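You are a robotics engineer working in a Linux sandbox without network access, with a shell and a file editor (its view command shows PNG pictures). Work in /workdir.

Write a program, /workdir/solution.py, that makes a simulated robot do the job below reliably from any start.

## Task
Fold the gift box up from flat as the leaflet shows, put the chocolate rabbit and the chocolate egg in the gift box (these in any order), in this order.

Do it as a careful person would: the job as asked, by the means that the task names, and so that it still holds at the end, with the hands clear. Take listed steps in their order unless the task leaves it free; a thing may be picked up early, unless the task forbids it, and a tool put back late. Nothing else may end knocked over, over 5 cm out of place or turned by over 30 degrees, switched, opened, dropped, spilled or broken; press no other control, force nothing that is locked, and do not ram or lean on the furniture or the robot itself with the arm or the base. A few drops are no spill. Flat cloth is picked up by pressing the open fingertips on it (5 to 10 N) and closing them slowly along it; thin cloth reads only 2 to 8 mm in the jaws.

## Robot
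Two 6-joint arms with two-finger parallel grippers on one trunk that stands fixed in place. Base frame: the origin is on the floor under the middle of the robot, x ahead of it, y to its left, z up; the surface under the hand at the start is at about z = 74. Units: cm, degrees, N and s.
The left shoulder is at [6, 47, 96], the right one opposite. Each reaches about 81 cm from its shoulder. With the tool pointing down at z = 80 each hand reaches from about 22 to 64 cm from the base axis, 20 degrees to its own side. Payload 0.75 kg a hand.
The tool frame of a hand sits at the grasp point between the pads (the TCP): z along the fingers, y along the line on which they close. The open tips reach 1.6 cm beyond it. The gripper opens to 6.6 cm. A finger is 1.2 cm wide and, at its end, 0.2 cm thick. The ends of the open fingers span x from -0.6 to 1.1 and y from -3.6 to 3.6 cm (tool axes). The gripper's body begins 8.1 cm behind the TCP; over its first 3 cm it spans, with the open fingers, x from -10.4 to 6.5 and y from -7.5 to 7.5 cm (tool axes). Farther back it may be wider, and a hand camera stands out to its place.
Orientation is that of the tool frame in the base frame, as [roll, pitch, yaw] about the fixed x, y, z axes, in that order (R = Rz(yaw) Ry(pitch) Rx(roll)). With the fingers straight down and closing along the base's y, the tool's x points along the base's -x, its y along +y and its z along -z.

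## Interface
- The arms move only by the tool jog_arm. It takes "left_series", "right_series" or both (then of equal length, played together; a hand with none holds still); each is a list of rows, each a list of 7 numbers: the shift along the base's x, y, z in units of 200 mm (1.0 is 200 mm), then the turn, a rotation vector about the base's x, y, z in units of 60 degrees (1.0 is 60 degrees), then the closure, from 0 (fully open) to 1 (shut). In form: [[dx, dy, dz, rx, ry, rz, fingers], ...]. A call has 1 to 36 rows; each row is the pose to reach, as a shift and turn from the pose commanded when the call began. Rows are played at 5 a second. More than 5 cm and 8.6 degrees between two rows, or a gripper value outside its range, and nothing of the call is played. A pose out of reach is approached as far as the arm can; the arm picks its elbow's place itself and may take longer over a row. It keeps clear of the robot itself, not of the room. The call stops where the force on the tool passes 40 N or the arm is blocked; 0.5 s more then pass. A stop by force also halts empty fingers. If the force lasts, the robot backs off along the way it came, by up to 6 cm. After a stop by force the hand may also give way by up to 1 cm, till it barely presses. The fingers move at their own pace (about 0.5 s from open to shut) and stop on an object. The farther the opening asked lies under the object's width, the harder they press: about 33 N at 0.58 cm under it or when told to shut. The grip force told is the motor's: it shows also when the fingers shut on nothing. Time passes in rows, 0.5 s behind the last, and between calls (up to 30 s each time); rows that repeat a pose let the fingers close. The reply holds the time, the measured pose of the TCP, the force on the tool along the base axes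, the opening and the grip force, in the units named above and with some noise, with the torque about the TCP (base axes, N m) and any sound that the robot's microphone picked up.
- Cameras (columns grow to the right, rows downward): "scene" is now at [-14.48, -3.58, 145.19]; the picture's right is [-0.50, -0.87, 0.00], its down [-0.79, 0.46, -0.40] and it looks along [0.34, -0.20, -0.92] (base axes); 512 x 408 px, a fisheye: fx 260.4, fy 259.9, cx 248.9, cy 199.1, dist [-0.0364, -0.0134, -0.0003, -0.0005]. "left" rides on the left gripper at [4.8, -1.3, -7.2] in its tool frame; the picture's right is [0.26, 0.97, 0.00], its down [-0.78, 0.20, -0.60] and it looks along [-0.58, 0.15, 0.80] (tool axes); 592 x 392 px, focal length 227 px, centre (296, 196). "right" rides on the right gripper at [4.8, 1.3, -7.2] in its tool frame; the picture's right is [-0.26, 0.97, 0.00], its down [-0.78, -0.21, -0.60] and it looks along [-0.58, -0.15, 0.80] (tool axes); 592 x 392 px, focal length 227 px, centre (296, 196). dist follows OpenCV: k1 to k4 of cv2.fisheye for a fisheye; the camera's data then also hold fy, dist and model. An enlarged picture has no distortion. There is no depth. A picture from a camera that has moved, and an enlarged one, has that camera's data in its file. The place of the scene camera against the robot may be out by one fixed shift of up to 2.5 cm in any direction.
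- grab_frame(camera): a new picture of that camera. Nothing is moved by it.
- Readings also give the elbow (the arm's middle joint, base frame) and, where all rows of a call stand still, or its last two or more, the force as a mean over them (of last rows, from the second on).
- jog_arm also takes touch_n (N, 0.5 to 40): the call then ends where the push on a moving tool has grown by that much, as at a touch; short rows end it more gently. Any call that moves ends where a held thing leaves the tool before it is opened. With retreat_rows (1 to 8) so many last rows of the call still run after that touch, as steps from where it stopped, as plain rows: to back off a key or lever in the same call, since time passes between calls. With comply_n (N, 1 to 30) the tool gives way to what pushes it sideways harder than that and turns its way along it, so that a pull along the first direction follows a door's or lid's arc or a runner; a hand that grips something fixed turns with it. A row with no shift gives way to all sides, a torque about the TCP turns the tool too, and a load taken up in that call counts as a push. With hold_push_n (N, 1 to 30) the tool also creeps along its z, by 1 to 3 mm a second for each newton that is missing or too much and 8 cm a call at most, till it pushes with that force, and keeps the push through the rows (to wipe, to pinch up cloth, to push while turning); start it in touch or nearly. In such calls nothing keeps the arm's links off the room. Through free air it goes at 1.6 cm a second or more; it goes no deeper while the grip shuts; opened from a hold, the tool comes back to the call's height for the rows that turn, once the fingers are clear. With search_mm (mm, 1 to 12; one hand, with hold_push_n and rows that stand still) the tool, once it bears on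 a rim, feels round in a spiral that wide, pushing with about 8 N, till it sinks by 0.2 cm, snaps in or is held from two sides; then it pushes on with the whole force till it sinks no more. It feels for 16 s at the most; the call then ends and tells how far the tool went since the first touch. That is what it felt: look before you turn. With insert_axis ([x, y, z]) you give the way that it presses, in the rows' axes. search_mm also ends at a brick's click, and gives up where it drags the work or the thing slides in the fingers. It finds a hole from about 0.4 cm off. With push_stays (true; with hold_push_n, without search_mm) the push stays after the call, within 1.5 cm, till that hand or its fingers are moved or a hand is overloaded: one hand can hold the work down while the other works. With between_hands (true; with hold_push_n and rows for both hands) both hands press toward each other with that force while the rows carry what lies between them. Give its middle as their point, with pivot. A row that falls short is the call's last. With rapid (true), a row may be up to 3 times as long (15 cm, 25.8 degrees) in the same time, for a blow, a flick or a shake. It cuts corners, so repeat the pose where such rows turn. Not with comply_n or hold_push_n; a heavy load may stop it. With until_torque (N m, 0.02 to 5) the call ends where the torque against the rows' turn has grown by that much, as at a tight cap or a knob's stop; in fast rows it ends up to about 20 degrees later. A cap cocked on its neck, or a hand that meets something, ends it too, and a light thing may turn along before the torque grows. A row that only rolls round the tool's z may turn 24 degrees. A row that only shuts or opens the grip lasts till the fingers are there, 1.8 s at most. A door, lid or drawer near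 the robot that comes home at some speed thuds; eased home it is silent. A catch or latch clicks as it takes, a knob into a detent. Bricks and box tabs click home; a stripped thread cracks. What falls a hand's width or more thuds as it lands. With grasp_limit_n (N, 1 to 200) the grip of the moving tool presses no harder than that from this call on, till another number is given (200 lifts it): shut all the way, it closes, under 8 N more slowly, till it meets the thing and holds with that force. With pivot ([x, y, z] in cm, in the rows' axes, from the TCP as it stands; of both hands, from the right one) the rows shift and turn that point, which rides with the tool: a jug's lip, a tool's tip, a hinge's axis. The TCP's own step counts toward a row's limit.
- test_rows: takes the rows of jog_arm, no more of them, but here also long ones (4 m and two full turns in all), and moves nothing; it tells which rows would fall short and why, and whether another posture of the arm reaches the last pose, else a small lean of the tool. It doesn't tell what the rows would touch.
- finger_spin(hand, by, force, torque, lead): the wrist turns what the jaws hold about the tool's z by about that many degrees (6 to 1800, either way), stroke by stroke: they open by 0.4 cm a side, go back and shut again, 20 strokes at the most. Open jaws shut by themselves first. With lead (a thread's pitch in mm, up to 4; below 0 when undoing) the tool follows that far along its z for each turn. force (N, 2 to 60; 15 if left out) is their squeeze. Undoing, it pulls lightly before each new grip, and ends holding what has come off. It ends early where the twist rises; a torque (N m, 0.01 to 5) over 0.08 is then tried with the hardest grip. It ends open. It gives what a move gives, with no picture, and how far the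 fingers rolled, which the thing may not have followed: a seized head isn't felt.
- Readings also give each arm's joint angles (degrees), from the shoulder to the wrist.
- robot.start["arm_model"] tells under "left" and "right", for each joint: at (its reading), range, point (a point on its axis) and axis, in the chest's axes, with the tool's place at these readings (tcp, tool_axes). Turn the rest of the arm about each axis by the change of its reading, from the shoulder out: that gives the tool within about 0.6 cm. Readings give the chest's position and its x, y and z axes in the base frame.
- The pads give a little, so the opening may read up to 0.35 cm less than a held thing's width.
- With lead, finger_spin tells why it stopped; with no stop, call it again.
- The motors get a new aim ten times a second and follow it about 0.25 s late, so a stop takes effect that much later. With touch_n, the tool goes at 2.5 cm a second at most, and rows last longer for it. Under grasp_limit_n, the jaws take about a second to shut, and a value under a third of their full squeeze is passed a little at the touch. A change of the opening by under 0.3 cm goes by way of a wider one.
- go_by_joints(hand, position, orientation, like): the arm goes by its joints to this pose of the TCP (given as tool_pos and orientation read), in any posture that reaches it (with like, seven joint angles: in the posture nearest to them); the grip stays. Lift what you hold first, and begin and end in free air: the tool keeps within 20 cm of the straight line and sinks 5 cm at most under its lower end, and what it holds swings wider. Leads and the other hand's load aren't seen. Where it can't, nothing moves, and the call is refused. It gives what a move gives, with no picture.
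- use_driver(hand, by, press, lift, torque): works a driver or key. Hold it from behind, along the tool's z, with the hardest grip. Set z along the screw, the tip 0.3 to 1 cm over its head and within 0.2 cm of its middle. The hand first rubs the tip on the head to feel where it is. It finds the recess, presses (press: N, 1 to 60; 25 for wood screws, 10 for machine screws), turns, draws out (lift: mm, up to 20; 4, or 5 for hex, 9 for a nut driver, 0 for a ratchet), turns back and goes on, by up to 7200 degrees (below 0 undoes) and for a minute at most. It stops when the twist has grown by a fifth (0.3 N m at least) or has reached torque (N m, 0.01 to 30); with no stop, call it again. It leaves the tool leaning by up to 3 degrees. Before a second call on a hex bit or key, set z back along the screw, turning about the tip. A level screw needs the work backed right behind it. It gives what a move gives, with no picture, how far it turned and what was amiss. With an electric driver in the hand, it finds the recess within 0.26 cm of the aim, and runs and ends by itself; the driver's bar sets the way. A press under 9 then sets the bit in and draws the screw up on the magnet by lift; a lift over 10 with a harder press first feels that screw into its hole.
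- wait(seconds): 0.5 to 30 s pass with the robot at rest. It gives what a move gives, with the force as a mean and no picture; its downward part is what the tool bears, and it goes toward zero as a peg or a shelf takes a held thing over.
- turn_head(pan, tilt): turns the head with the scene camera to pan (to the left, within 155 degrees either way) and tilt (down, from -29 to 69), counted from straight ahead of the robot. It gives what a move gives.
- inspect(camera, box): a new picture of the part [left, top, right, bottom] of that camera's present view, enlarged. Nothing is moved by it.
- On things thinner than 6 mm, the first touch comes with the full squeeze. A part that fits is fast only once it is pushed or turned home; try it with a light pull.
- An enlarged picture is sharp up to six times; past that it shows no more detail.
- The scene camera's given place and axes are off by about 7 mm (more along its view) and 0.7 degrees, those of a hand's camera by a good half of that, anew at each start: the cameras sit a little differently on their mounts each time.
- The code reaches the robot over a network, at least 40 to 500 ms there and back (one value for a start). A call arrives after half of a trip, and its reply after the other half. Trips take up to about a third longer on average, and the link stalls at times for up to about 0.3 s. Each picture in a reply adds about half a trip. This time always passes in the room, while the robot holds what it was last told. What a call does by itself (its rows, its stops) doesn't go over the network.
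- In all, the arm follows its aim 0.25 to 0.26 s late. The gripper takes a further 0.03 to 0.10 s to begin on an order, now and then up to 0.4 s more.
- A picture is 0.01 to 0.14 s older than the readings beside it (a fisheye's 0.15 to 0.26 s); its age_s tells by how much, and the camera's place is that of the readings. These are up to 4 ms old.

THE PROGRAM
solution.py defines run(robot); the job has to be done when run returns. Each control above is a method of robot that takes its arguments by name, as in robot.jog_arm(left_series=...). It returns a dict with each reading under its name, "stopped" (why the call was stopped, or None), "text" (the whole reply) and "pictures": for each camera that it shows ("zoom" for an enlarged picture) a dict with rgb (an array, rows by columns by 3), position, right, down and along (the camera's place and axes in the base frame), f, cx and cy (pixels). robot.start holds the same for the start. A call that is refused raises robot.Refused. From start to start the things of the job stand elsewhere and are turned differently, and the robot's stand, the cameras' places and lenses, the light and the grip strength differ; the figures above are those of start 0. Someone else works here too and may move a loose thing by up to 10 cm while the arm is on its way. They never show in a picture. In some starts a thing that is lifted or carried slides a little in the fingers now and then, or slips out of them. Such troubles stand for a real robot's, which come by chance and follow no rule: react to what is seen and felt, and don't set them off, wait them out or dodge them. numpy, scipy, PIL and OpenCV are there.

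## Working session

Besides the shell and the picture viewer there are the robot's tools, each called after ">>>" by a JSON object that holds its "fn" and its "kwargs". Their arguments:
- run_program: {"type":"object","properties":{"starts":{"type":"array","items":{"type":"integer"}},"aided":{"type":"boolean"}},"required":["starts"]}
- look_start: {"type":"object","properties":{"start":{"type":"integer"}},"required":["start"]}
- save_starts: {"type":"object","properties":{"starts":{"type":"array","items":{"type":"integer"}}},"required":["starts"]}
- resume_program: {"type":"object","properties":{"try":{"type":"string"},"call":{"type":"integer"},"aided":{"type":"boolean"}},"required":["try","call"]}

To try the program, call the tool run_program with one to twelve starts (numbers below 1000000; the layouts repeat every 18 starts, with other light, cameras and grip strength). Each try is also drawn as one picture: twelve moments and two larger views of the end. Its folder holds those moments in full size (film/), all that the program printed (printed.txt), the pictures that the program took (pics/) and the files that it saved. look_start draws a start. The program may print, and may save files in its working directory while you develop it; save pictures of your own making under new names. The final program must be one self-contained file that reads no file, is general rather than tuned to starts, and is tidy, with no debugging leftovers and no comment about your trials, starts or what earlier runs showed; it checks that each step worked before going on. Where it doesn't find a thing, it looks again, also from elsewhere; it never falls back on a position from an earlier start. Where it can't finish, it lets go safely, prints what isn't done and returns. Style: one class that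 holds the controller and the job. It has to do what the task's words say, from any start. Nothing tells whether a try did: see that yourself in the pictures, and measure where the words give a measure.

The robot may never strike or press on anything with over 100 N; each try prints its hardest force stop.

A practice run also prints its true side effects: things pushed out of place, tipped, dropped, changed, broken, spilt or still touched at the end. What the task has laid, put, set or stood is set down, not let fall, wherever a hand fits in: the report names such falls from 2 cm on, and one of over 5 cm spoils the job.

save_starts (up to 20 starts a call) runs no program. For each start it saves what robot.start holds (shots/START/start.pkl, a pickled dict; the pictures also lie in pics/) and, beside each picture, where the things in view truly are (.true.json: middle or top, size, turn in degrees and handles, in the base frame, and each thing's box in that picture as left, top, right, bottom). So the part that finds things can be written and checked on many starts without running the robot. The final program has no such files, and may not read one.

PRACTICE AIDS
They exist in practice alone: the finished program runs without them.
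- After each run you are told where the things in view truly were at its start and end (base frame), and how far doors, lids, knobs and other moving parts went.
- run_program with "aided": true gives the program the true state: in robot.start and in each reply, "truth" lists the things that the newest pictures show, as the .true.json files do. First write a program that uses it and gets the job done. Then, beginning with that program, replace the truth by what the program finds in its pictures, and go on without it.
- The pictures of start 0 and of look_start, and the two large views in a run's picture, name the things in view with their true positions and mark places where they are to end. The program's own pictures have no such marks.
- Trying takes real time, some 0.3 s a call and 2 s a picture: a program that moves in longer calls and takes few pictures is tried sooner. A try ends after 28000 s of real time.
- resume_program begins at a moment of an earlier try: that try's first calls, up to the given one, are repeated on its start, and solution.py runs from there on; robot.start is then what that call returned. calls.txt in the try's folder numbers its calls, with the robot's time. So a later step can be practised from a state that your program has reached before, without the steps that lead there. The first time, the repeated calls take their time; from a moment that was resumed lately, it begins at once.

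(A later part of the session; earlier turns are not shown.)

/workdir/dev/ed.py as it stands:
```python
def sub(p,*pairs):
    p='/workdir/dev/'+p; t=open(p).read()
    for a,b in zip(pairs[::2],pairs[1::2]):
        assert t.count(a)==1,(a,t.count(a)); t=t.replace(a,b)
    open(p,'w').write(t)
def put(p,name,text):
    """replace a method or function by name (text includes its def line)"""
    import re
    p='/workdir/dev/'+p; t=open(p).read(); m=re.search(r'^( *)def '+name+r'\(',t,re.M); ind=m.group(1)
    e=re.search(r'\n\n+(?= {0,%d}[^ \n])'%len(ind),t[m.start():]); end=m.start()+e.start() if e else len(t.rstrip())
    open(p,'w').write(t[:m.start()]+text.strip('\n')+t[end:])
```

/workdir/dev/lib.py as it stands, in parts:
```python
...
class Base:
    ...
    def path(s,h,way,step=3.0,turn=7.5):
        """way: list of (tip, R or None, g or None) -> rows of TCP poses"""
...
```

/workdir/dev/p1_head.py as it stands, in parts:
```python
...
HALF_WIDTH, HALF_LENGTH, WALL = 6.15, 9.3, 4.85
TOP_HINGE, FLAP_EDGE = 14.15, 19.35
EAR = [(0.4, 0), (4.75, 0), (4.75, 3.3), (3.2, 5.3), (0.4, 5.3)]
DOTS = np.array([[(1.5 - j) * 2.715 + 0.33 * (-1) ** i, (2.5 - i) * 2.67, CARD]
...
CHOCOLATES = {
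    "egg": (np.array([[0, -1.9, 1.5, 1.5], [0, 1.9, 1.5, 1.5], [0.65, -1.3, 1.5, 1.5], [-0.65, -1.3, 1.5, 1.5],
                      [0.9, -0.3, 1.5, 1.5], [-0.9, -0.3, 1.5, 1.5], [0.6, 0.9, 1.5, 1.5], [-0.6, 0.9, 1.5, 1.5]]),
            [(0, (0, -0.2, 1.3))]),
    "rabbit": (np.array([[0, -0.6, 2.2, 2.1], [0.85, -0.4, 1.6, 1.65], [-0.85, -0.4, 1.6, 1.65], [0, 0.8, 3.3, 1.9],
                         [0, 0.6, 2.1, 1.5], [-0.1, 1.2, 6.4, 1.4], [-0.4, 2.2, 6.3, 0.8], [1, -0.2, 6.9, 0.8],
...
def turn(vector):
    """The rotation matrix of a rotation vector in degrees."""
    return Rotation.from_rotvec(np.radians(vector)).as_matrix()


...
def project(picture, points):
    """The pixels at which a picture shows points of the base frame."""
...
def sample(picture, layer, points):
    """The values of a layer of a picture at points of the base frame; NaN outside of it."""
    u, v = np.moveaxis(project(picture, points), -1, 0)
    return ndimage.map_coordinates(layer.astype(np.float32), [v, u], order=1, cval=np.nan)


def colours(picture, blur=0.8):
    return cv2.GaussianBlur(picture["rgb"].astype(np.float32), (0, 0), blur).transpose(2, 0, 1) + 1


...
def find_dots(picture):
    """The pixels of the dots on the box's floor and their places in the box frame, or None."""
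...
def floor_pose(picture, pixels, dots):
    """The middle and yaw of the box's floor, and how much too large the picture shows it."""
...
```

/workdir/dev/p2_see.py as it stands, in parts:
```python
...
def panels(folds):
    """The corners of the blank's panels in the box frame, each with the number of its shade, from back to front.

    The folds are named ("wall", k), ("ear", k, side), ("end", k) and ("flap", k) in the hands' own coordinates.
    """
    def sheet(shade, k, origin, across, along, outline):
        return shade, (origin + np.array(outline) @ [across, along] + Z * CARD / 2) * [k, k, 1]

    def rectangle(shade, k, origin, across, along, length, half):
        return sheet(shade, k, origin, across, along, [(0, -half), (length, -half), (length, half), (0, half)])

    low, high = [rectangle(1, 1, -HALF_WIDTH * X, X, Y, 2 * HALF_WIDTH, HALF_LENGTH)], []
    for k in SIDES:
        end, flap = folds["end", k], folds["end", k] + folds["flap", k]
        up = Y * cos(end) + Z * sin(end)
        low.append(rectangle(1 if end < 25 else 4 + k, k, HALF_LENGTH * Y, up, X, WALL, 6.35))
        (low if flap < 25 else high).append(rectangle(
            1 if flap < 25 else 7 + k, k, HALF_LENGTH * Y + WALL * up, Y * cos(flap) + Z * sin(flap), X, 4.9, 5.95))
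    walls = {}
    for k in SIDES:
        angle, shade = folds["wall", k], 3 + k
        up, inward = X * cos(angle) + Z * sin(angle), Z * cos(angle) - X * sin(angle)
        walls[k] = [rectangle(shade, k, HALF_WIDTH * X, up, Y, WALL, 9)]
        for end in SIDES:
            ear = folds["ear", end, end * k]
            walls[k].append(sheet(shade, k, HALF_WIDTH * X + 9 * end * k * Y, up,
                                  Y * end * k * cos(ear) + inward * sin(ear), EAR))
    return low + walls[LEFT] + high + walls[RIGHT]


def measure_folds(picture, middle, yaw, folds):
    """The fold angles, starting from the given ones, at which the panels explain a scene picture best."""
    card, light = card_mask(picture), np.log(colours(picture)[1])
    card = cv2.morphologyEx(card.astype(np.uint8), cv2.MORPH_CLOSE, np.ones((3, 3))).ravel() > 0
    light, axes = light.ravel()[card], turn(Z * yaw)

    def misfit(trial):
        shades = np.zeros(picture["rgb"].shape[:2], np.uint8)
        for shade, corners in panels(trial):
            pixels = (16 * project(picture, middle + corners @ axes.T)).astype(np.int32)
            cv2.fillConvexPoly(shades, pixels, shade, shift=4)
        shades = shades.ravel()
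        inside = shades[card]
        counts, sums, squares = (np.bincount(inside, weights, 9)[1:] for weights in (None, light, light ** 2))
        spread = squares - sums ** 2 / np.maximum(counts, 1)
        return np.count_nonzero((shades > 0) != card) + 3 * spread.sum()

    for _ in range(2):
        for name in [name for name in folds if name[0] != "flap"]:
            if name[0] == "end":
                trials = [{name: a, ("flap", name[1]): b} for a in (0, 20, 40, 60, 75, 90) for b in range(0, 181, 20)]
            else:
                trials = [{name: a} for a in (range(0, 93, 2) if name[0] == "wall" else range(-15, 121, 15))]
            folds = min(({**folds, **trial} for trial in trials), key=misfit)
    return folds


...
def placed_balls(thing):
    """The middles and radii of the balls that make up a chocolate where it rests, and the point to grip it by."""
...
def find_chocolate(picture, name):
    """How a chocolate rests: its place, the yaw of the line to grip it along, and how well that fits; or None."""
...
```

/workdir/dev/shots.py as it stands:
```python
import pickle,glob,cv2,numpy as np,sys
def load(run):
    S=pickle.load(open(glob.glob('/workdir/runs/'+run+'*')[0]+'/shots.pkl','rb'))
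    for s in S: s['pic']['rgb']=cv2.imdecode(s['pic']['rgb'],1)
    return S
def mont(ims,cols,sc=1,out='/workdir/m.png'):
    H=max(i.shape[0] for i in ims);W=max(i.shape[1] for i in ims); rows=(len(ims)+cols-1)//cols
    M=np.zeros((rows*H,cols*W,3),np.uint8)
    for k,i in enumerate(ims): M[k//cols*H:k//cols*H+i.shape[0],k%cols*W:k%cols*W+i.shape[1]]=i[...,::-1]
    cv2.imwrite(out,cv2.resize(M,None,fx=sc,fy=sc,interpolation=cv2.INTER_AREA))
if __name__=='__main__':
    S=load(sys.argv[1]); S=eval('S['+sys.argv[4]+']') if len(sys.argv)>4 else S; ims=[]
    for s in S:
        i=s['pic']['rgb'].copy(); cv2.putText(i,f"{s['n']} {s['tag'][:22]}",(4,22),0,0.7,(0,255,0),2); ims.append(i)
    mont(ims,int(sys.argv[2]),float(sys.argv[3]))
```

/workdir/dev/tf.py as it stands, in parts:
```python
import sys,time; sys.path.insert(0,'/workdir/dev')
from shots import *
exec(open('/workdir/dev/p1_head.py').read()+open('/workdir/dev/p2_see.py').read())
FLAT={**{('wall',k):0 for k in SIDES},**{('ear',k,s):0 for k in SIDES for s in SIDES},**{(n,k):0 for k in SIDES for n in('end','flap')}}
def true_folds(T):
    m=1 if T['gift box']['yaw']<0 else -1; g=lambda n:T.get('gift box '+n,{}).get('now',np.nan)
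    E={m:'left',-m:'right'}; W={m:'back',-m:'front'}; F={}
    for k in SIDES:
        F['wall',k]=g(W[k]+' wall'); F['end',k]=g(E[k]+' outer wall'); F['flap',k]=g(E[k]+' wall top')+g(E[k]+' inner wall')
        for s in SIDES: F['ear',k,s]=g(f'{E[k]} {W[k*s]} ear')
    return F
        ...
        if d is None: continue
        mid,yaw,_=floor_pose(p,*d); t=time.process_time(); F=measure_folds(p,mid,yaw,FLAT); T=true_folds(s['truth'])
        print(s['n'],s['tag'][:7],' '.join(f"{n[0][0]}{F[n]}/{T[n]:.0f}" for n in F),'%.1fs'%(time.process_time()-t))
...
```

View /workdir/m.png

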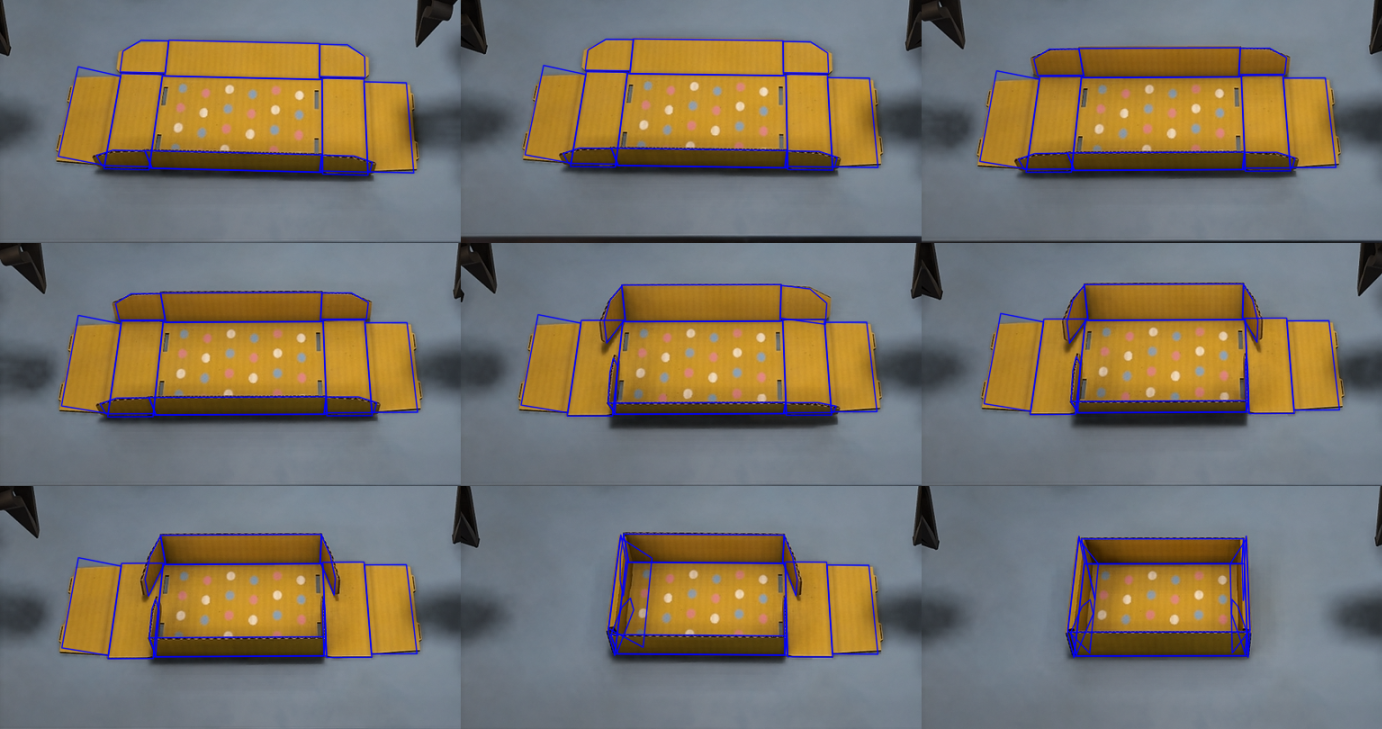

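```bash
cd /workdir/dev; cat > /tmp/ed1.py <<'EOF'
import sys; sys.path.insert(0,'/workdir/dev')
from ed import *
sub('p2_see.py',
'angle, shade = folds["wall", k], 3 + k\n','angle = folds["wall", k]\n        shade = 1 if angle < 30 else 3 + k\n',
'return np.count_nonzero((shades > 0) != card) + 3 * spread.sum()','return np.count_nonzero((shades > 0) != card) + 3 * spread.sum() + 200 * np.count_nonzero(counts)',
'1 if end < 25 else 4 + k','1 if end < 25 else 6 + k',
'1 if flap < 25 else 7 + k','1 if flap < 25 else 7 + k',
'up, X, WALL, 6.35','up, X, WALL, 6.35',
'X, 4.9, 5.95','X, 4.9, 6.1',
)
EOF
python3 /tmp/ed1.py; cd /workdir; time python3 dev/tf.py 071_start8 072_start3 073_start3 069_start17 069_start3 070_start17 | cut -c1-110; cat dev/rab.py | head -40
```

```text
37 drag(ar w0/0 w4/0 e0/0 e15/0 e0/0 e0/0 e0/-0 f20/0 e0/-0 f0/1 2.0s
47 drag(ar w0/0 w4/0 e0/0 e15/0 e0/0 e0/0 e0/0 f20/0 e0/-0 f0/1 2.0s
68 crease( w0/1 w14/9 e0/0 e15/0 e0/0 e0/0 e0/1 f20/0 e0/1 f0/1 1.8s
78 drag(ar w0/1 w14/9 e0/0 e15/0 e0/0 e0/0 e0/-0 f20/0 e0/-0 f0/1 1.7s
99 crease( w6/9 w18/13 e0/0 e0/0 e0/0 e0/0 e0/1 f20/0 e0/1 f0/1 2.0s
121 raise_w w72/9 w82/82 e15/0 e-15/-1 e-15/-1 e0/0 e0/0 f20/0 e0/0 f0/1 1.5s
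131 drag(ar w70/9 w82/82 e15/0 e0/-1 e0/-1 e0/0 e0/0 f20/0 e0/-0 f0/1 1.7s
153 raise_w w82/80 w82/82 e0/-1 e0/-1 e0/-1 e0/-1 e0/0 f20/0 e0/0 f0/1 1.9s
180 fold_ea w76/73 w74/74 e75/71 e90/90 e0/-1 e0/-1 e0/0 f20/0 e0/0 f0/1 1.8s
207 fold_ea w76/74 w74/74 e75/71 e90/90 e90/88 e75/72 e0/0 f20/0 e0/0 f0/1 1.7s
227 right_w w80/79 w82/82 e75/71 e90/90 e90/88 e90/91 e0/0 f20/0 e0/0 f0/0 1.7s
310 latch(1 w82/80 w82/82 e120/88 e90/89 e90/88 e90/91 e40/46 f160/66 e0/1 f0/0 1.7s
389 latch(- w82/80 w82/82 e90/88 e60/89 e90/87 e90/90 e40/37 f60/73 e20/13 f80/86 1.7s
390 latch(- w82/80 w82/82 e90/88 e60/89 e90/87 e90/90 e40/37 f60/73 e20/13 f80/86 1.6s
121 raise_w w70/10 w86/87 e15/0 e-15/-13 e-15/-13 e15/0 e0/0 f20/1 e0/0 f0/0 2.0s
131 drag(ar w68/10 w86/87 e15/0 e-15/-13 e-15/-13 e15/0 e0/-0 f20/1 e0/-0 f0/0 2.0s
153 raise_w w90/88 w86/86 e-15/-15 e-15/-13 e-15/-13 e-15/-15 e0/0 f20/1 e0/0 f0/0 2.0s
180 fold_ea w80/77 w76/76 e75/72 e90/92 e-15/-13 e-15/-15 e0/0 f20/0 e0/0 f0/0 2.0s
207 fold_ea w74/71 w76/76 e75/72 e90/92 e90/88 e75/75 e0/0 f20/0 e0/0 f0/0 1.6s
227 right_w w86/84 w86/87 e75/72 e90/92 e90/88 e105/95 e0/0 f20/0 e0/0 f0/0 1.3s
293 latch(1 w82/81 w86/87 e90/90 e90/90 e90/88 e90/94 e60/50 f0/20 e0/0 f0/0 1.4s
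294 latch(1 w82/81 w86/87 e90/90 e90/90 e90/88 e105/94 e60/50 f0/20 e0/0 f0/0 1.4s
352 latch(- w88/86 w86/86 e90/90 e90/89 e75/90 e90/90 e60/50 f0/20 e90/89 f160/179 1.7s
279 latch(1 w88/86 w86/87 e90/90 e105/90 e90/87 e105/94 e90/89 f120/179 e0/0 f0/0 1.8s
332 latch(- w88/87 w86/86 e90/90 e75/90 e75/90 e90/90 e90/89 f120/179 e90/89 f160/179 1.8s
54 crease( w0/1 w16/9 e0/0 e0/0 e0/0 e0/0 e0/1 f20/0 e0/1 f20/0 1.9s
55 crease( w0/1 w14/9 e0/0 e15/0 e0/0 e0/0 e0/1 f20/0 e0/1 f20/0 1.8s
64 drag(ar w0/1 w16/9 e0/0 e0/0 e0/0 e0/0 e0/-0 f20/0 e0/-0 f0/0 1.9s
83 crease( w8/9 w18/13 e0/0 e0/0 e0/0 e0/0 e0/1 f20/0 e0/1 f20/0 1.7s
84 crease( w8/9 w18/13 e0/0 e0/0 e0/0 e0/0 e0/1 f20/0 e0/1 f20/0 2.4s
104 raise_w w72/9 w84/83 e15/0 e0/-1 e-15/-1 e15/0 e0/0 f20/0 e0/0 f0/0 1.8s
105 raise_w w72/9 w84/83 e15/0 e0/-1 e0/-1 e15/0 e0/0 f20/0 e0/0 f0/0 1.8s
114 drag(ar w70/9 w82/83 e15/0 e0/-1 e0/-1 e15/0 e0/0 f20/0 e0/-0 f0/0 1.8s
134 raise_w w82/80 w82/83 e0/-1 e0/-1 e0/-1 e0/-1 e0/0 f20/0 e0/0 f20/0 1.8s
135 raise_w w82/80 w82/83 e0/-1 e0/-1 e0/-1 e0/-1 e0/0 f20/0 e0/0 f20/0 1.6s
144 drag(ar w82/80 w82/83 e0/-1 e0/-1 e0/-1 e0/-1 e0/-0 f20/1 e0/-0 f0/1 1.8s
169 fold_ea w76/74 w76/75 e75/73 e90/90 e0/-1 e0/-1 e0/0 f20/1 e0/0 f0/0 1.6s
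194 fold_ea w68/66 w76/75 e75/73 e90/90 e90/91 e75/71 e0/0 f20/1 e0/0 f0/0 1.8s
209 right_w w82/80 w84/83 e75/73 e90/90 e90/91 e75/71 e0/0 f20/1 e0/0 f0/0 1.8s
261 seat(1, w86/84 w84/84 e90/90 e105/90 e90/91 e75/72 e90/89 f120/179 e0/0 f0/0 1.8s
314 seat(-1 w90/90 w90/90 e90/90 e105/90 e120/89 e120/89 e90/89 f140/179 e60/50 f100/118 1.5s
36 drag(ar w0/0 w4/0 e0/0 e15/0 e15/0 e0/0 e0/-0 f20/0 e0/-0 f20/0 2.2s
45 drag(ar w0/0 w6/0 e0/0 e0/0 e0/0 e0/0 e0/-0 f20/0 e0/-0 f0/0 2.1s
64 crease( w2/1 w14/8 e0/0 e0/0 e0/0 e0/0 e0/1 f20/0 e0/1 f20/0 1.9s
65 crease( w2/1 w14/8 e0/0 e0/0 e0/0 e0/0 e0/1 f20/0 e0/1 f20/0 2.0s
84 crease( w10/9 w18/12 e0/0 e0/0 e0/0 e0/0 e0/1 f20/0 e0/1 f20/0 1.9s
85 crease( w10/9 w16/12 e0/0 e15/0 e0/0 e0/0 e0/1 f20/0 e0/1 f20/0 2.3s
105 raise_w w70/9 w76/77 e15/0 e0/-0 e0/-0 e15/0 e0/0 f20/0 e0/0 f20/0 2.0s
106 raise_w w70/9 w76/77 e15/0 e0/-0 e0/-0 e15/0 e0/0 f20/0 e0/0 f20/0 2.1s
115 drag(ar w70/9 w78/77 e15/0 e0/-0 e0/-0 e15/0 e0/-0 f20/0 e0/-0 f0/0 2.0s
135 raise_w w82/80 w76/77 e0/-0 e0/-0 e0/-0 e0/-0 e0/0 f20/0 e0/0 f0/0 2.0s
136 raise_w w82/80 w76/77 e0/-0 e0/-0 e0/-0 e0/-0 e0/0 f20/0 e0/0 f0/0 2.0s
161 fold_ea w68/67 w72/72 e90/76 e90/92 e0/-0 e15/-0 e0/0 f20/0 e0/0 f0/0 2.0s
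186 fold_ea w66/64 w70/70 e90/76 e90/91 e90/92 e75/73 e0/0 f20/0 e0/0 f0/0 1.9s
201 right_w w82/80 w78/78 e105/76 e90/91 e90/91 e75/73 e0/0 f20/0 e0/0 f0/0 1.9s
55 crease( w0/1 w12/9 e0/0 e15/0 e15/0 e0/0 e0/1 f20/0 e0/1 f20/0 2.0s
64 drag(ar w0/1 w16/9 e0/0 e0/0 e0/0 e0/0 e0/-0 f20/1 e0/-0 f0/1 1.9s
84 crease( w8/9 w18/13 e0/0 e0/0 e0/0 e0/0 e0/1 f20/1 e0/1 f20/1 1.9s
105 raise_w w70/9 w86/85 e15/0 e-15/-6 e-15/-6 e15/0 e0/0 f20/1 e0/0 f0/1 1.8s
114 drag(ar w68/9 w86/84 e15/0 e-15/-6 e-15/-6 e15/0 e0/-0 f20/1 e0/-0 f0/1 1.9s
135 raise_w w82/81 w86/84 e0/-1 e-15/-6 e-15/-6 e0/-1 e0/0 f20/1 e0/0 f20/1 1.7s
161 fold_ea w70/67 w76/76 e75/74 e90/91 e-15/-6 e0/-1 e0/0 f20/1 e0/0 f20/0 1.7s
187 fold_ea w68/65 w78/76 e75/74 e90/91 e90/91 e75/72 e0/0 f20/1 e0/0 f20/0 1.6s
203 right_w w82/81 w86/85 e75/74 e90/91 e90/91 e75/72 e0/0 f20/1 e0/0 f0/0 1.5s
import sys; sys.path.insert(0,'/workdir/dev')
from shots import *
exec(open('/workdir/dev/p1_head.py').read())
S=[s for s in load('068_start17') if 'rabbit' in s['tag']]
c=np.array([39.2,32.3,74]); R=turn(Z*11)
def mask(p):
    r,g,b=np.log(colours(p,0.6)); bl=(b-r)>np.median(b-r); dr=r-g-np.median((r-g)[bl]); db=b-g-np.median((b-g)[bl]); return dr+.5*db>.1
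V=[]
for i,s in enumerate(S):
    if i in(8,): continue
    p=s['pic']; m=mask(p); u,v=project(p,c+4*Z).astype(int)
    lab,_=ndimage.label(m); w=lab[max(v-25,0):v+25,max(u-25,0):u+25]
    m=ndimage.binary_fill_holes(lab==np.bincount(w[w>0]).argmax()); h=int(7*p['f']/np.linalg.norm(p['position']-c-4*Z)); v0,u0=max(v-h,0),max(u-h,0)
    q=dict(p,cx=p['cx']-u0,cy=p['cy']-v0,rgb=p['rgb'][v0:v+h,u0:u+h]); m=m[v0:v+h,u0:u+h]; V.append((q,m,cv2.moments(m.astype(np.uint8),True)))
P=np.array([[0,-.6,2.3,2.0],[.8,-.4,1.7,1.5],[-.8,-.4,1.7,1.5],[0,.9,3.4,1.6],[0,1,6,1.4],[0,2.1,5.9,1],[.8,-.3,6.9,.6],[-.8,-.3,6.9,.6],[1,-1.4,7,.55],[-1,-1.4,7,.55],[0,-2.6,1.4,.55],[1.6,1.4,.5,.5],[-1.6,1.4,.5,.5],[0,1.3,1.2,.8]],float)
def render(p,Q,shape,du=0,dv=0):
    W=c+Q[:,:3]@R.T; px=project(p,W)+[du,dv]; d=(W-p['position'])@np.array(p['along'])
    im=np.zeros(shape,np.uint8)
    for (u,v),r in zip(px,Q[:,3]*p['f']/d): cv2.circle(im,(int(u*16),int(v*16)),int(max(r-.4,.1)*16),1,-1,8,4)
    return im
def cost(P,show=None):
    tot=0
    for p,m,N in V:
        im=render(p,P,m.shape); M=cv2.moments(im,True)
        du,dv=N['m10']/N['m00']-M['m10']/M['m00'],N['m01']/N['m00']-M['m01']/M['m00']
        im2=render(p,P,m.shape,du,dv); sc=np.linalg.norm(p['position']-c)/p['f']
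        wgt=3 if p['f']>500 else 1
        tot+=wgt*((im2!=m).sum()/N['m00']+0.05*(du*du+dv*dv)*sc*sc)
        if show is not None:
            o=cv2.resize(p['rgb'],(200,200)); o[cv2.morphologyEx(cv2.resize(im2,(200,200)),cv2.MORPH_GRADIENT,np.ones((2,2)))>0]=(0,255,0); show.append(o)
    return tot
if __name__=='__main__':
    rng=np.random.default_rng(0); best=cost(P); print(best)
    for it in range(30000):
        Q=P.copy(); i=rng.integers(len(P)); Q[i]+=rng.normal(0,.15,4)*[1,1,1,.6]*(rng.random(4)<.6)
        if Q[i,2]-Q[i,3]<-.1 or Q[i,3]<.45: continue
        v=cost(Q)
        if v<best: best,P=v,Q
    print(best); print(np.round(P,1).tolist()); print((P[:,:3]-P[:,3:]).min(0),(P[:,:3]+P[:,3:]).max(0)); L=[]; cost(P,L); mont(L,6,1)
real	2m8.819s
user	2m6.595s
sys	0m0.809s
```

```bash
cd /workdir; cat > /tmp/t1.py <<'EOF'
import sys; sys.argv=['x']; sys.path.insert(0,'/workdir/dev')
exec(open('/workdir/dev/tf.py').read().split("if __name__")[0])
for run in '071_start8 072_start3 069_start17 069_start3 070_start17 070_start3 070_start8 069_start8'.split():
    o=[]
    for s in load(run):
        p=s['pic']
        if s['kind']!='zoom' or s['n']<36 or p['f']>1000: continue
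        d=find_dots(p)
        if d is None: continue
        mid,yaw,_=floor_pose(p,*d); T=true_folds(s['truth']); L=np.log(colours(p)[1]); R=turn(Z*yaw)
        g=lambda xs:np.nanmedian(sample(p,L,mid+np.array([[x,y,.3] for x in xs for y in np.arange(-7,7.1,.5)])@R.T))
        o.append(f"{T['wall',1]:.0f}:{g([8,9,10])-g([1,2,3,4]):.2f}")
    print(run,*o)
EOF
python3 /tmp/t1.py
```

```text
071_start8 0:-0.02 0:-0.03 1:-0.02 1:-0.03 9:-0.03 9:-0.03 9:-0.02 80:-0.40 73:-0.33 74:-0.34 79:-0.38 80:-0.40 80:-0.40 80:-0.39
072_start3 10:-0.03 10:-0.02 88:-0.53 77:-0.38 71:-0.30 84:-0.44 81:-0.41 81:-0.41 86:-0.49
069_start17 1:-0.03 1:-0.03 1:-0.03 9:-0.02 9:-0.01 9:-0.01 9:-0.01 9:-0.01 80:-0.19 80:-0.19 80:-0.19 74:-0.18 66:-0.13 80:-0.19 84:-0.24 90:-0.31
069_start3 0:-0.03 0:-0.02 1:-0.02 1:-0.03 9:-0.02 9:-0.02 9:-0.02 9:-0.02 9:-0.02 80:-0.41 80:-0.41 67:-0.28 64:-0.25 80:-0.41
070_start17 1:-0.02 1:-0.04 9:-0.02 9:-0.01 9:-0.01 81:-0.19 67:-0.13 65:-0.11 81:-0.20
070_start3 0:-0.02 0:-0.02 1:-0.02 1:-0.03 9:-0.02 10:-0.03 10:-0.02 80:-0.41 68:-0.28 72:-0.34 80:-0.42
070_start8 0:-0.02 0:-0.02 0:-0.02 0:-0.02
069_start8 0:-0.03 0:-0.03 0:-0.03 1:-0.03 1:-0.03 10:-0.02 10:-0.03 10:-0.02 10:-0.03 10:-0.03 10:-0.03 81:-0.40 81:-0.40 66:-0.25 66:-0.26 82:-0.41 83:-0.43 90:-0.48
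```

```bash
cd /workdir/dev; cat > /tmp/ed1.py <<'EOF'
import sys; sys.path.insert(0,'/workdir/dev')
from ed import *
sub('p2_see.py',
'angle = folds["wall", k]\n        shade = 1 if angle < 30 else 3 + k\n','angle, shade = folds["wall", k], 3 + k\n',
' + 200 * np.count_nonzero(counts)','',
'up, Y, WALL, 9)]','up, Y, 4.7, 9)]',
'''            else:
                trials = [{name: a} for a in (range(0, 93, 2) if name[0] == "wall" else range(-15, 121, 15))]
''','''            elif name[0] == "wall":
                # From the robot's side a low wall and a steep one can show alike, so keep to the expected kind.
                trials = [{name: a} for a in (range(0, 36) if folds[name] < 36 else range(36, 95, 2))]
            else:
                trials = [{name: a} for a in range(-15, 121, 15)]
''')
sub('p1_head.py','[(0.4, 0), (4.75, 0), (4.75, 3.3), (3.2, 5.3), (0.4, 5.3)]','[(0.4, 0), (4.65, 0), (4.65, 3.3), (3.2, 5.3), (0.4, 5.3)]')
sub('tf.py','F=measure_folds(p,mid,yaw,FLAT); T=true_folds(s[\'truth\'])',"T=true_folds(s['truth']); F=measure_folds(p,mid,yaw,{n:(90 if T[n]>40 and n[0] in('wall','ear') else 0) for n in FLAT})")
EOF
python3 /tmp/ed1.py; cd /workdir; (python3 dev/tf.py 071_start8 072_start3 > /tmp/a1 & python3 dev/tf.py 069_start17 > /tmp/a2 & python3 dev/tf.py 069_start3 > /tmp/a3; wait); cat /tmp/a[123] | cut -c1-105; nproc
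```

```text
37 drag(ar w1/0 w0/0 e0/0 e15/0 e15/0 e0/0 e0/-0 f20/0 e0/-0 f0/1 1.7s
47 drag(ar w1/0 w0/0 e0/0 e15/0 e15/0 e0/0 e0/0 f20/0 e0/-0 f0/1 1.9s
68 crease( w2/1 w14/9 e0/0 e0/0 e0/0 e0/0 e0/1 f20/0 e0/1 f0/1 1.6s
78 drag(ar w1/1 w14/9 e0/0 e0/0 e0/0 e0/0 e0/-0 f20/0 e0/-0 f0/1 1.9s
99 crease( w10/9 w17/13 e0/0 e0/0 e0/0 e0/0 e0/1 f20/0 e0/1 f0/1 1.9s
121 raise_w w10/9 w82/82 e0/0 e0/-1 e0/-1 e0/0 e0/0 f20/0 e0/0 f0/1 1.4s
131 drag(ar w10/9 w82/82 e0/0 e0/-1 e0/-1 e0/0 e0/0 f20/0 e0/-0 f0/1 1.2s
153 raise_w w80/80 w82/82 e15/-1 e0/-1 e0/-1 e0/-1 e0/0 f20/0 e0/0 f0/1 1.3s
180 fold_ea w72/73 w74/74 e75/71 e90/90 e0/-1 e15/-1 e0/0 f20/0 e0/0 f0/1 1.3s
207 fold_ea w74/74 w74/74 e75/71 e90/90 e90/88 e75/72 e0/0 f20/0 e0/0 f0/1 1.5s
227 right_w w80/79 w82/82 e75/71 e90/90 e90/88 e90/91 e0/0 f20/0 e0/0 f0/0 1.6s
310 latch(1 w80/80 w84/82 e120/88 e90/89 e90/88 e90/91 e40/46 f160/66 e0/1 f0/0 1.4s
389 latch(- w80/80 w82/82 e90/88 e60/89 e90/87 e90/90 e40/37 f60/73 e20/13 f80/86 1.5s
390 latch(- w80/80 w82/82 e90/88 e60/89 e90/87 e90/90 e40/37 f60/73 e20/13 f80/86 1.5s
121 raise_w w14/10 w88/87 e0/0 e-15/-13 e-15/-13 e0/0 e0/0 f20/1 e0/0 f0/0 1.4s
131 drag(ar w14/10 w88/87 e0/0 e-15/-13 e-15/-13 e0/0 e0/-0 f20/1 e0/-0 f0/0 1.4s
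153 raise_w w88/88 w86/86 e-15/-15 e-15/-13 e-15/-13 e-15/-15 e0/0 f20/1 e0/0 f0/0 1.4s
180 fold_ea w76/77 w76/76 e90/72 e90/92 e-15/-13 e-15/-15 e0/0 f20/0 e0/0 f0/0 1.4s
207 fold_ea w70/71 w76/76 e75/72 e90/92 e90/88 e75/75 e0/0 f20/0 e0/0 f0/0 1.4s
227 right_w w84/84 w88/87 e90/72 e90/92 e90/88 e105/95 e0/0 f20/0 e0/0 f0/0 1.7s
293 latch(1 w80/81 w88/87 e90/90 e90/90 e90/88 e90/94 e60/50 f0/20 e0/0 f0/0 1.6s
294 latch(1 w80/81 w88/87 e90/90 e90/90 e90/88 e105/94 e60/50 f0/20 e0/0 f0/0 1.6s
352 latch(- w86/86 w86/86 e90/90 e90/89 e75/90 e90/90 e60/50 f0/20 e90/89 f160/179 1.3s
54 crease( w2/1 w11/9 e0/0 e15/0 e15/0 e0/0 e0/1 f20/0 e0/1 f20/0 1.7s
55 crease( w3/1 w13/9 e0/0 e0/0 e0/0 e0/0 e0/1 f20/0 e0/1 f20/0 1.8s
64 drag(ar w3/1 w14/9 e0/0 e0/0 e0/0 e0/0 e0/-0 f20/0 e0/-0 f0/0 1.8s
83 crease( w11/9 w17/13 e0/0 e0/0 e0/0 e0/0 e0/1 f20/0 e0/1 f20/0 1.8s
84 crease( w12/9 w18/13 e0/0 e0/0 e0/0 e0/0 e0/1 f20/0 e0/1 f20/0 1.6s
104 raise_w w12/9 w84/83 e0/0 e0/-1 e0/-1 e0/0 e0/0 f20/0 e0/0 f0/0 1.6s
105 raise_w w12/9 w84/83 e0/0 e0/-1 e0/-1 e0/0 e0/0 f20/0 e0/0 f0/0 1.5s
114 drag(ar w12/9 w84/83 e0/0 e0/-1 e-15/-1 e0/0 e0/0 f20/0 e0/-0 f0/0 1.4s
134 raise_w w80/80 w84/83 e0/-1 e0/-1 e-15/-1 e0/-1 e0/0 f20/0 e0/0 f0/0 1.3s
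135 raise_w w80/80 w84/83 e0/-1 e0/-1 e-15/-1 e0/-1 e0/0 f20/0 e0/0 f20/0 1.5s
144 drag(ar w80/80 w84/83 e0/-1 e0/-1 e0/-1 e0/-1 e0/-0 f20/1 e0/-0 f0/1 1.5s
169 fold_ea w72/74 w76/75 e75/73 e90/90 e0/-1 e15/-1 e0/0 f20/1 e0/0 f0/0 1.5s
194 fold_ea w64/66 w76/75 e75/73 e90/90 e90/91 e75/71 e0/0 f20/1 e0/0 f0/0 1.5s
209 right_w w80/80 w84/83 e75/73 e90/90 e90/91 e75/71 e0/0 f20/1 e0/0 f0/0 1.6s
261 seat(1, w84/84 w86/84 e105/90 e105/90 e90/91 e75/72 e90/89 f120/179 e0/0 f0/0 1.5s
314 seat(-1 w90/90 w92/90 e90/90 e105/90 e120/89 e120/89 e90/89 f120/179 e60/50 f100/118 1.4s
36 drag(ar w3/0 w1/0 e0/0 e15/0 e15/0 e0/0 e0/-0 f20/0 e0/-0 f20/0 1.6s
45 drag(ar w3/0 w1/0 e0/0 e15/0 e15/0 e0/0 e0/-0 f20/0 e0/-0 f0/0 1.9s
64 crease( w4/1 w13/8 e0/0 e0/0 e0/0 e0/0 e0/1 f20/0 e0/1 f20/0 1.7s
65 crease( w4/1 w13/8 e0/0 e0/0 e0/0 e0/0 e0/1 f20/0 e0/1 f20/0 1.8s
84 crease( w13/9 w16/12 e0/0 e0/0 e0/0 e0/0 e0/1 f20/0 e0/1 f20/0 1.9s
85 crease( w13/9 w16/12 e0/0 e0/0 e0/0 e0/0 e0/1 f20/0 e0/1 f20/0 1.6s
105 raise_w w13/9 w78/77 e0/0 e0/-0 e0/-0 e0/0 e0/0 f20/0 e0/0 f20/0 1.3s
106 raise_w w13/9 w78/77 e0/0 e0/-0 e0/-0 e0/0 e0/0 f20/0 e0/0 f20/0 1.4s
115 drag(ar w13/9 w78/77 e0/0 e0/-0 e0/-0 e0/0 e0/-0 f20/0 e0/-0 f0/0 1.4s
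135 raise_w w78/80 w78/77 e15/-0 e0/-0 e0/-0 e15/-0 e0/0 f20/0 e0/0 f0/0 1.6s
136 raise_w w78/80 w78/77 e15/-0 e0/-0 e0/-0 e15/-0 e0/0 f20/0 e0/0 f0/0 1.7s
161 fold_ea w66/67 w72/72 e90/76 e90/92 e0/-0 e15/-0 e0/0 f20/0 e0/0 f0/0 1.5s
186 fold_ea w62/64 w70/70 e90/76 e90/91 e90/92 e75/73 e0/0 f20/0 e0/0 f0/0 1.6s
201 right_w w78/80 w78/78 e105/76 e90/91 e90/91 e75/73 e0/0 f20/0 e0/0 f0/0 1.7s
2
```

```bash
cd /workdir; cat > dev/tc.py <<'EOF'
import sys,time; sys.path.insert(0,'/workdir/dev')
from shots import *
exec(open('/workdir/dev/p1_head.py').read()+open('/workdir/dev/p2_see.py').read())
ims=[]
for s in load(sys.argv[1]):
    p=s['pic']
    if len(sys.argv)>2 and not eval(sys.argv[2]): continue
    im=p['rgb'].copy(); o=f"{s['n']} {s['tag'][:14]} {s['kind']}"
    for name in CHOCOLATES:
        t=time.process_time(); th=find_chocolate(p,name); T=s['truth'].get('chocolate '+name)
        if th is None: continue
        o+=f" | {name} r{th.rest} {np.round(th.place,1)} y{th.yaw%360:.0f} m{th.misfit:.2f} {time.process_time()-t:.1f}s"+(f" true {T['centre'][:2]} {T['yaw']} {T['tilt']}" if T else '')
        M,r,g=placed_balls(th)
        for c,rr in zip(project(p,M),r*p['f']/((M-p['position'])@p['along'])): cv2.circle(im,(int(c[0]),int(c[1])),int(rr),(0,255,0),1)
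    print(o); ims.append(im)
mont(ims[:20],5,0.5)
EOF
python3 dev/tc.py 068_start17
```

```text
5 survey() zoom
6 survey() zoom
7 survey() zoom | egg r0 [ 34.5 -40.7] y76 m0.24 0.2s true [33.7, -41.1] 172.0 0 | rabbit r0 [40.  31.4] y13 m0.07 0.3s true [39.2, 32.3] 11.0 0
8 survey() zoom | rabbit r0 [40.1 31.5] y11 m0.06 2.8s true [39.2, 32.3] 11.0 0
9 survey() zoom | egg r0 [ 34.5 -41. ] y90 m0.13 0.2s true [33.7, -41.1] 172.0 0
11 calibrate() left
13 calibrate() left
15 calibrate() left | egg r0 [ 35.1 -40.9] y98 m0.09 0.1s true [33.7, -41.1] 172.0 0
18 calibrate() zoom
20 calibrate() right
22 calibrate() right
24 calibrate() right
27 calibrate() zoom
28 calibrate() zoom
29 chocolate rabb zoom | rabbit r0 [39.1 31.6] y11 m0.07 0.3s true [39.2, 32.3] 11.0 0
31 chocolate rabb left | rabbit r0 [39.1 32. ] y11 m0.11 1.1s true [39.2, 32.3] 11.0 0
33 chocolate rabb left | rabbit r0 [39.6 32.2] y7 m0.12 0.4s true [39.2, 32.3] 11.0 0
35 chocolate rabb left | rabbit r0 [39.3 32.6] y4 m0.13 0.3s true [39.2, 32.3] 11.0 0
37 chocolate rabb left | rabbit r0 [39.1 32.6] y11 m0.13 0.5s true [39.2, 32.3] 11.0 0
39 chocolate rabb left | rabbit r0 [39.1 32.2] y16 m0.08 0.7s true [39.2, 32.3] 11.0 0
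41 chocolate rabb left | rabbit r0 [38.7 31.8] y14 m0.09 0.8s true [39.2, 32.3] 11.0 0
43 chocolate rabb left | rabbit r0 [39.  31.6] y9 m0.09 0.9s true [39.2, 32.3] 11.0 0
45 chocolate rabb left
47 chocolate rabb left | rabbit r0 [39.4 31.7] y14 m0.11 0.7s true [39.2, 32.3] 11.0 0
49 chocolate rabb left | rabbit r0 [39.3 31.9] y11 m0.08 2.2s true [39.2, 32.3] 11.0 0
51 chocolate rabb left | rabbit r0 [39.2 31.9] y11 m0.06 1.5s true [39.2, 32.3] 11.0 0
53 chocolate rabb left | rabbit r0 [39.2 32.1] y9 m0.10 0.2s true [39.2, 32.3] 11.0 0
56 chocolate egg zoom | egg r0 [ 33.4 -40.8] y88 m0.13 0.2s true [33.7, -41.1] 172.0 0
58 chocolate egg right | egg r0 [ 33.7 -41.4] y82 m0.08 0.2s true [33.7, -41.1] 172.0 0
60 chocolate egg right | egg r0 [ 34.5 -41.6] y79 m0.11 0.4s true [33.7, -41.1] 172.0 0
62 chocolate egg right | egg r0 [ 34.6 -41.4] y84 m0.11 0.2s true [33.7, -41.1] 172.0 0
64 chocolate egg right | egg r0 [ 33.5 -41.7] y84 m0.10 0.4s true [33.7, -41.1] 172.0 0
66 chocolate egg right | egg r0 [ 33.9 -41.9] y81 m0.09 0.6s true [33.7, -41.1] 172.0 0
68 chocolate egg right | egg r0 [ 33.9 -41.9] y76 m0.14 0.2s true [33.7, -41.1] 172.0 0
70 chocolate egg right | egg r0 [ 33.8 -41.4] y83 m0.08 0.5s true [33.7, -41.1] 172.0 0
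72 chocolate egg right | egg r0 [ 33.9 -41.3] y83 m0.08 0.1s true [33.7, -41.1] 172.0 0
```

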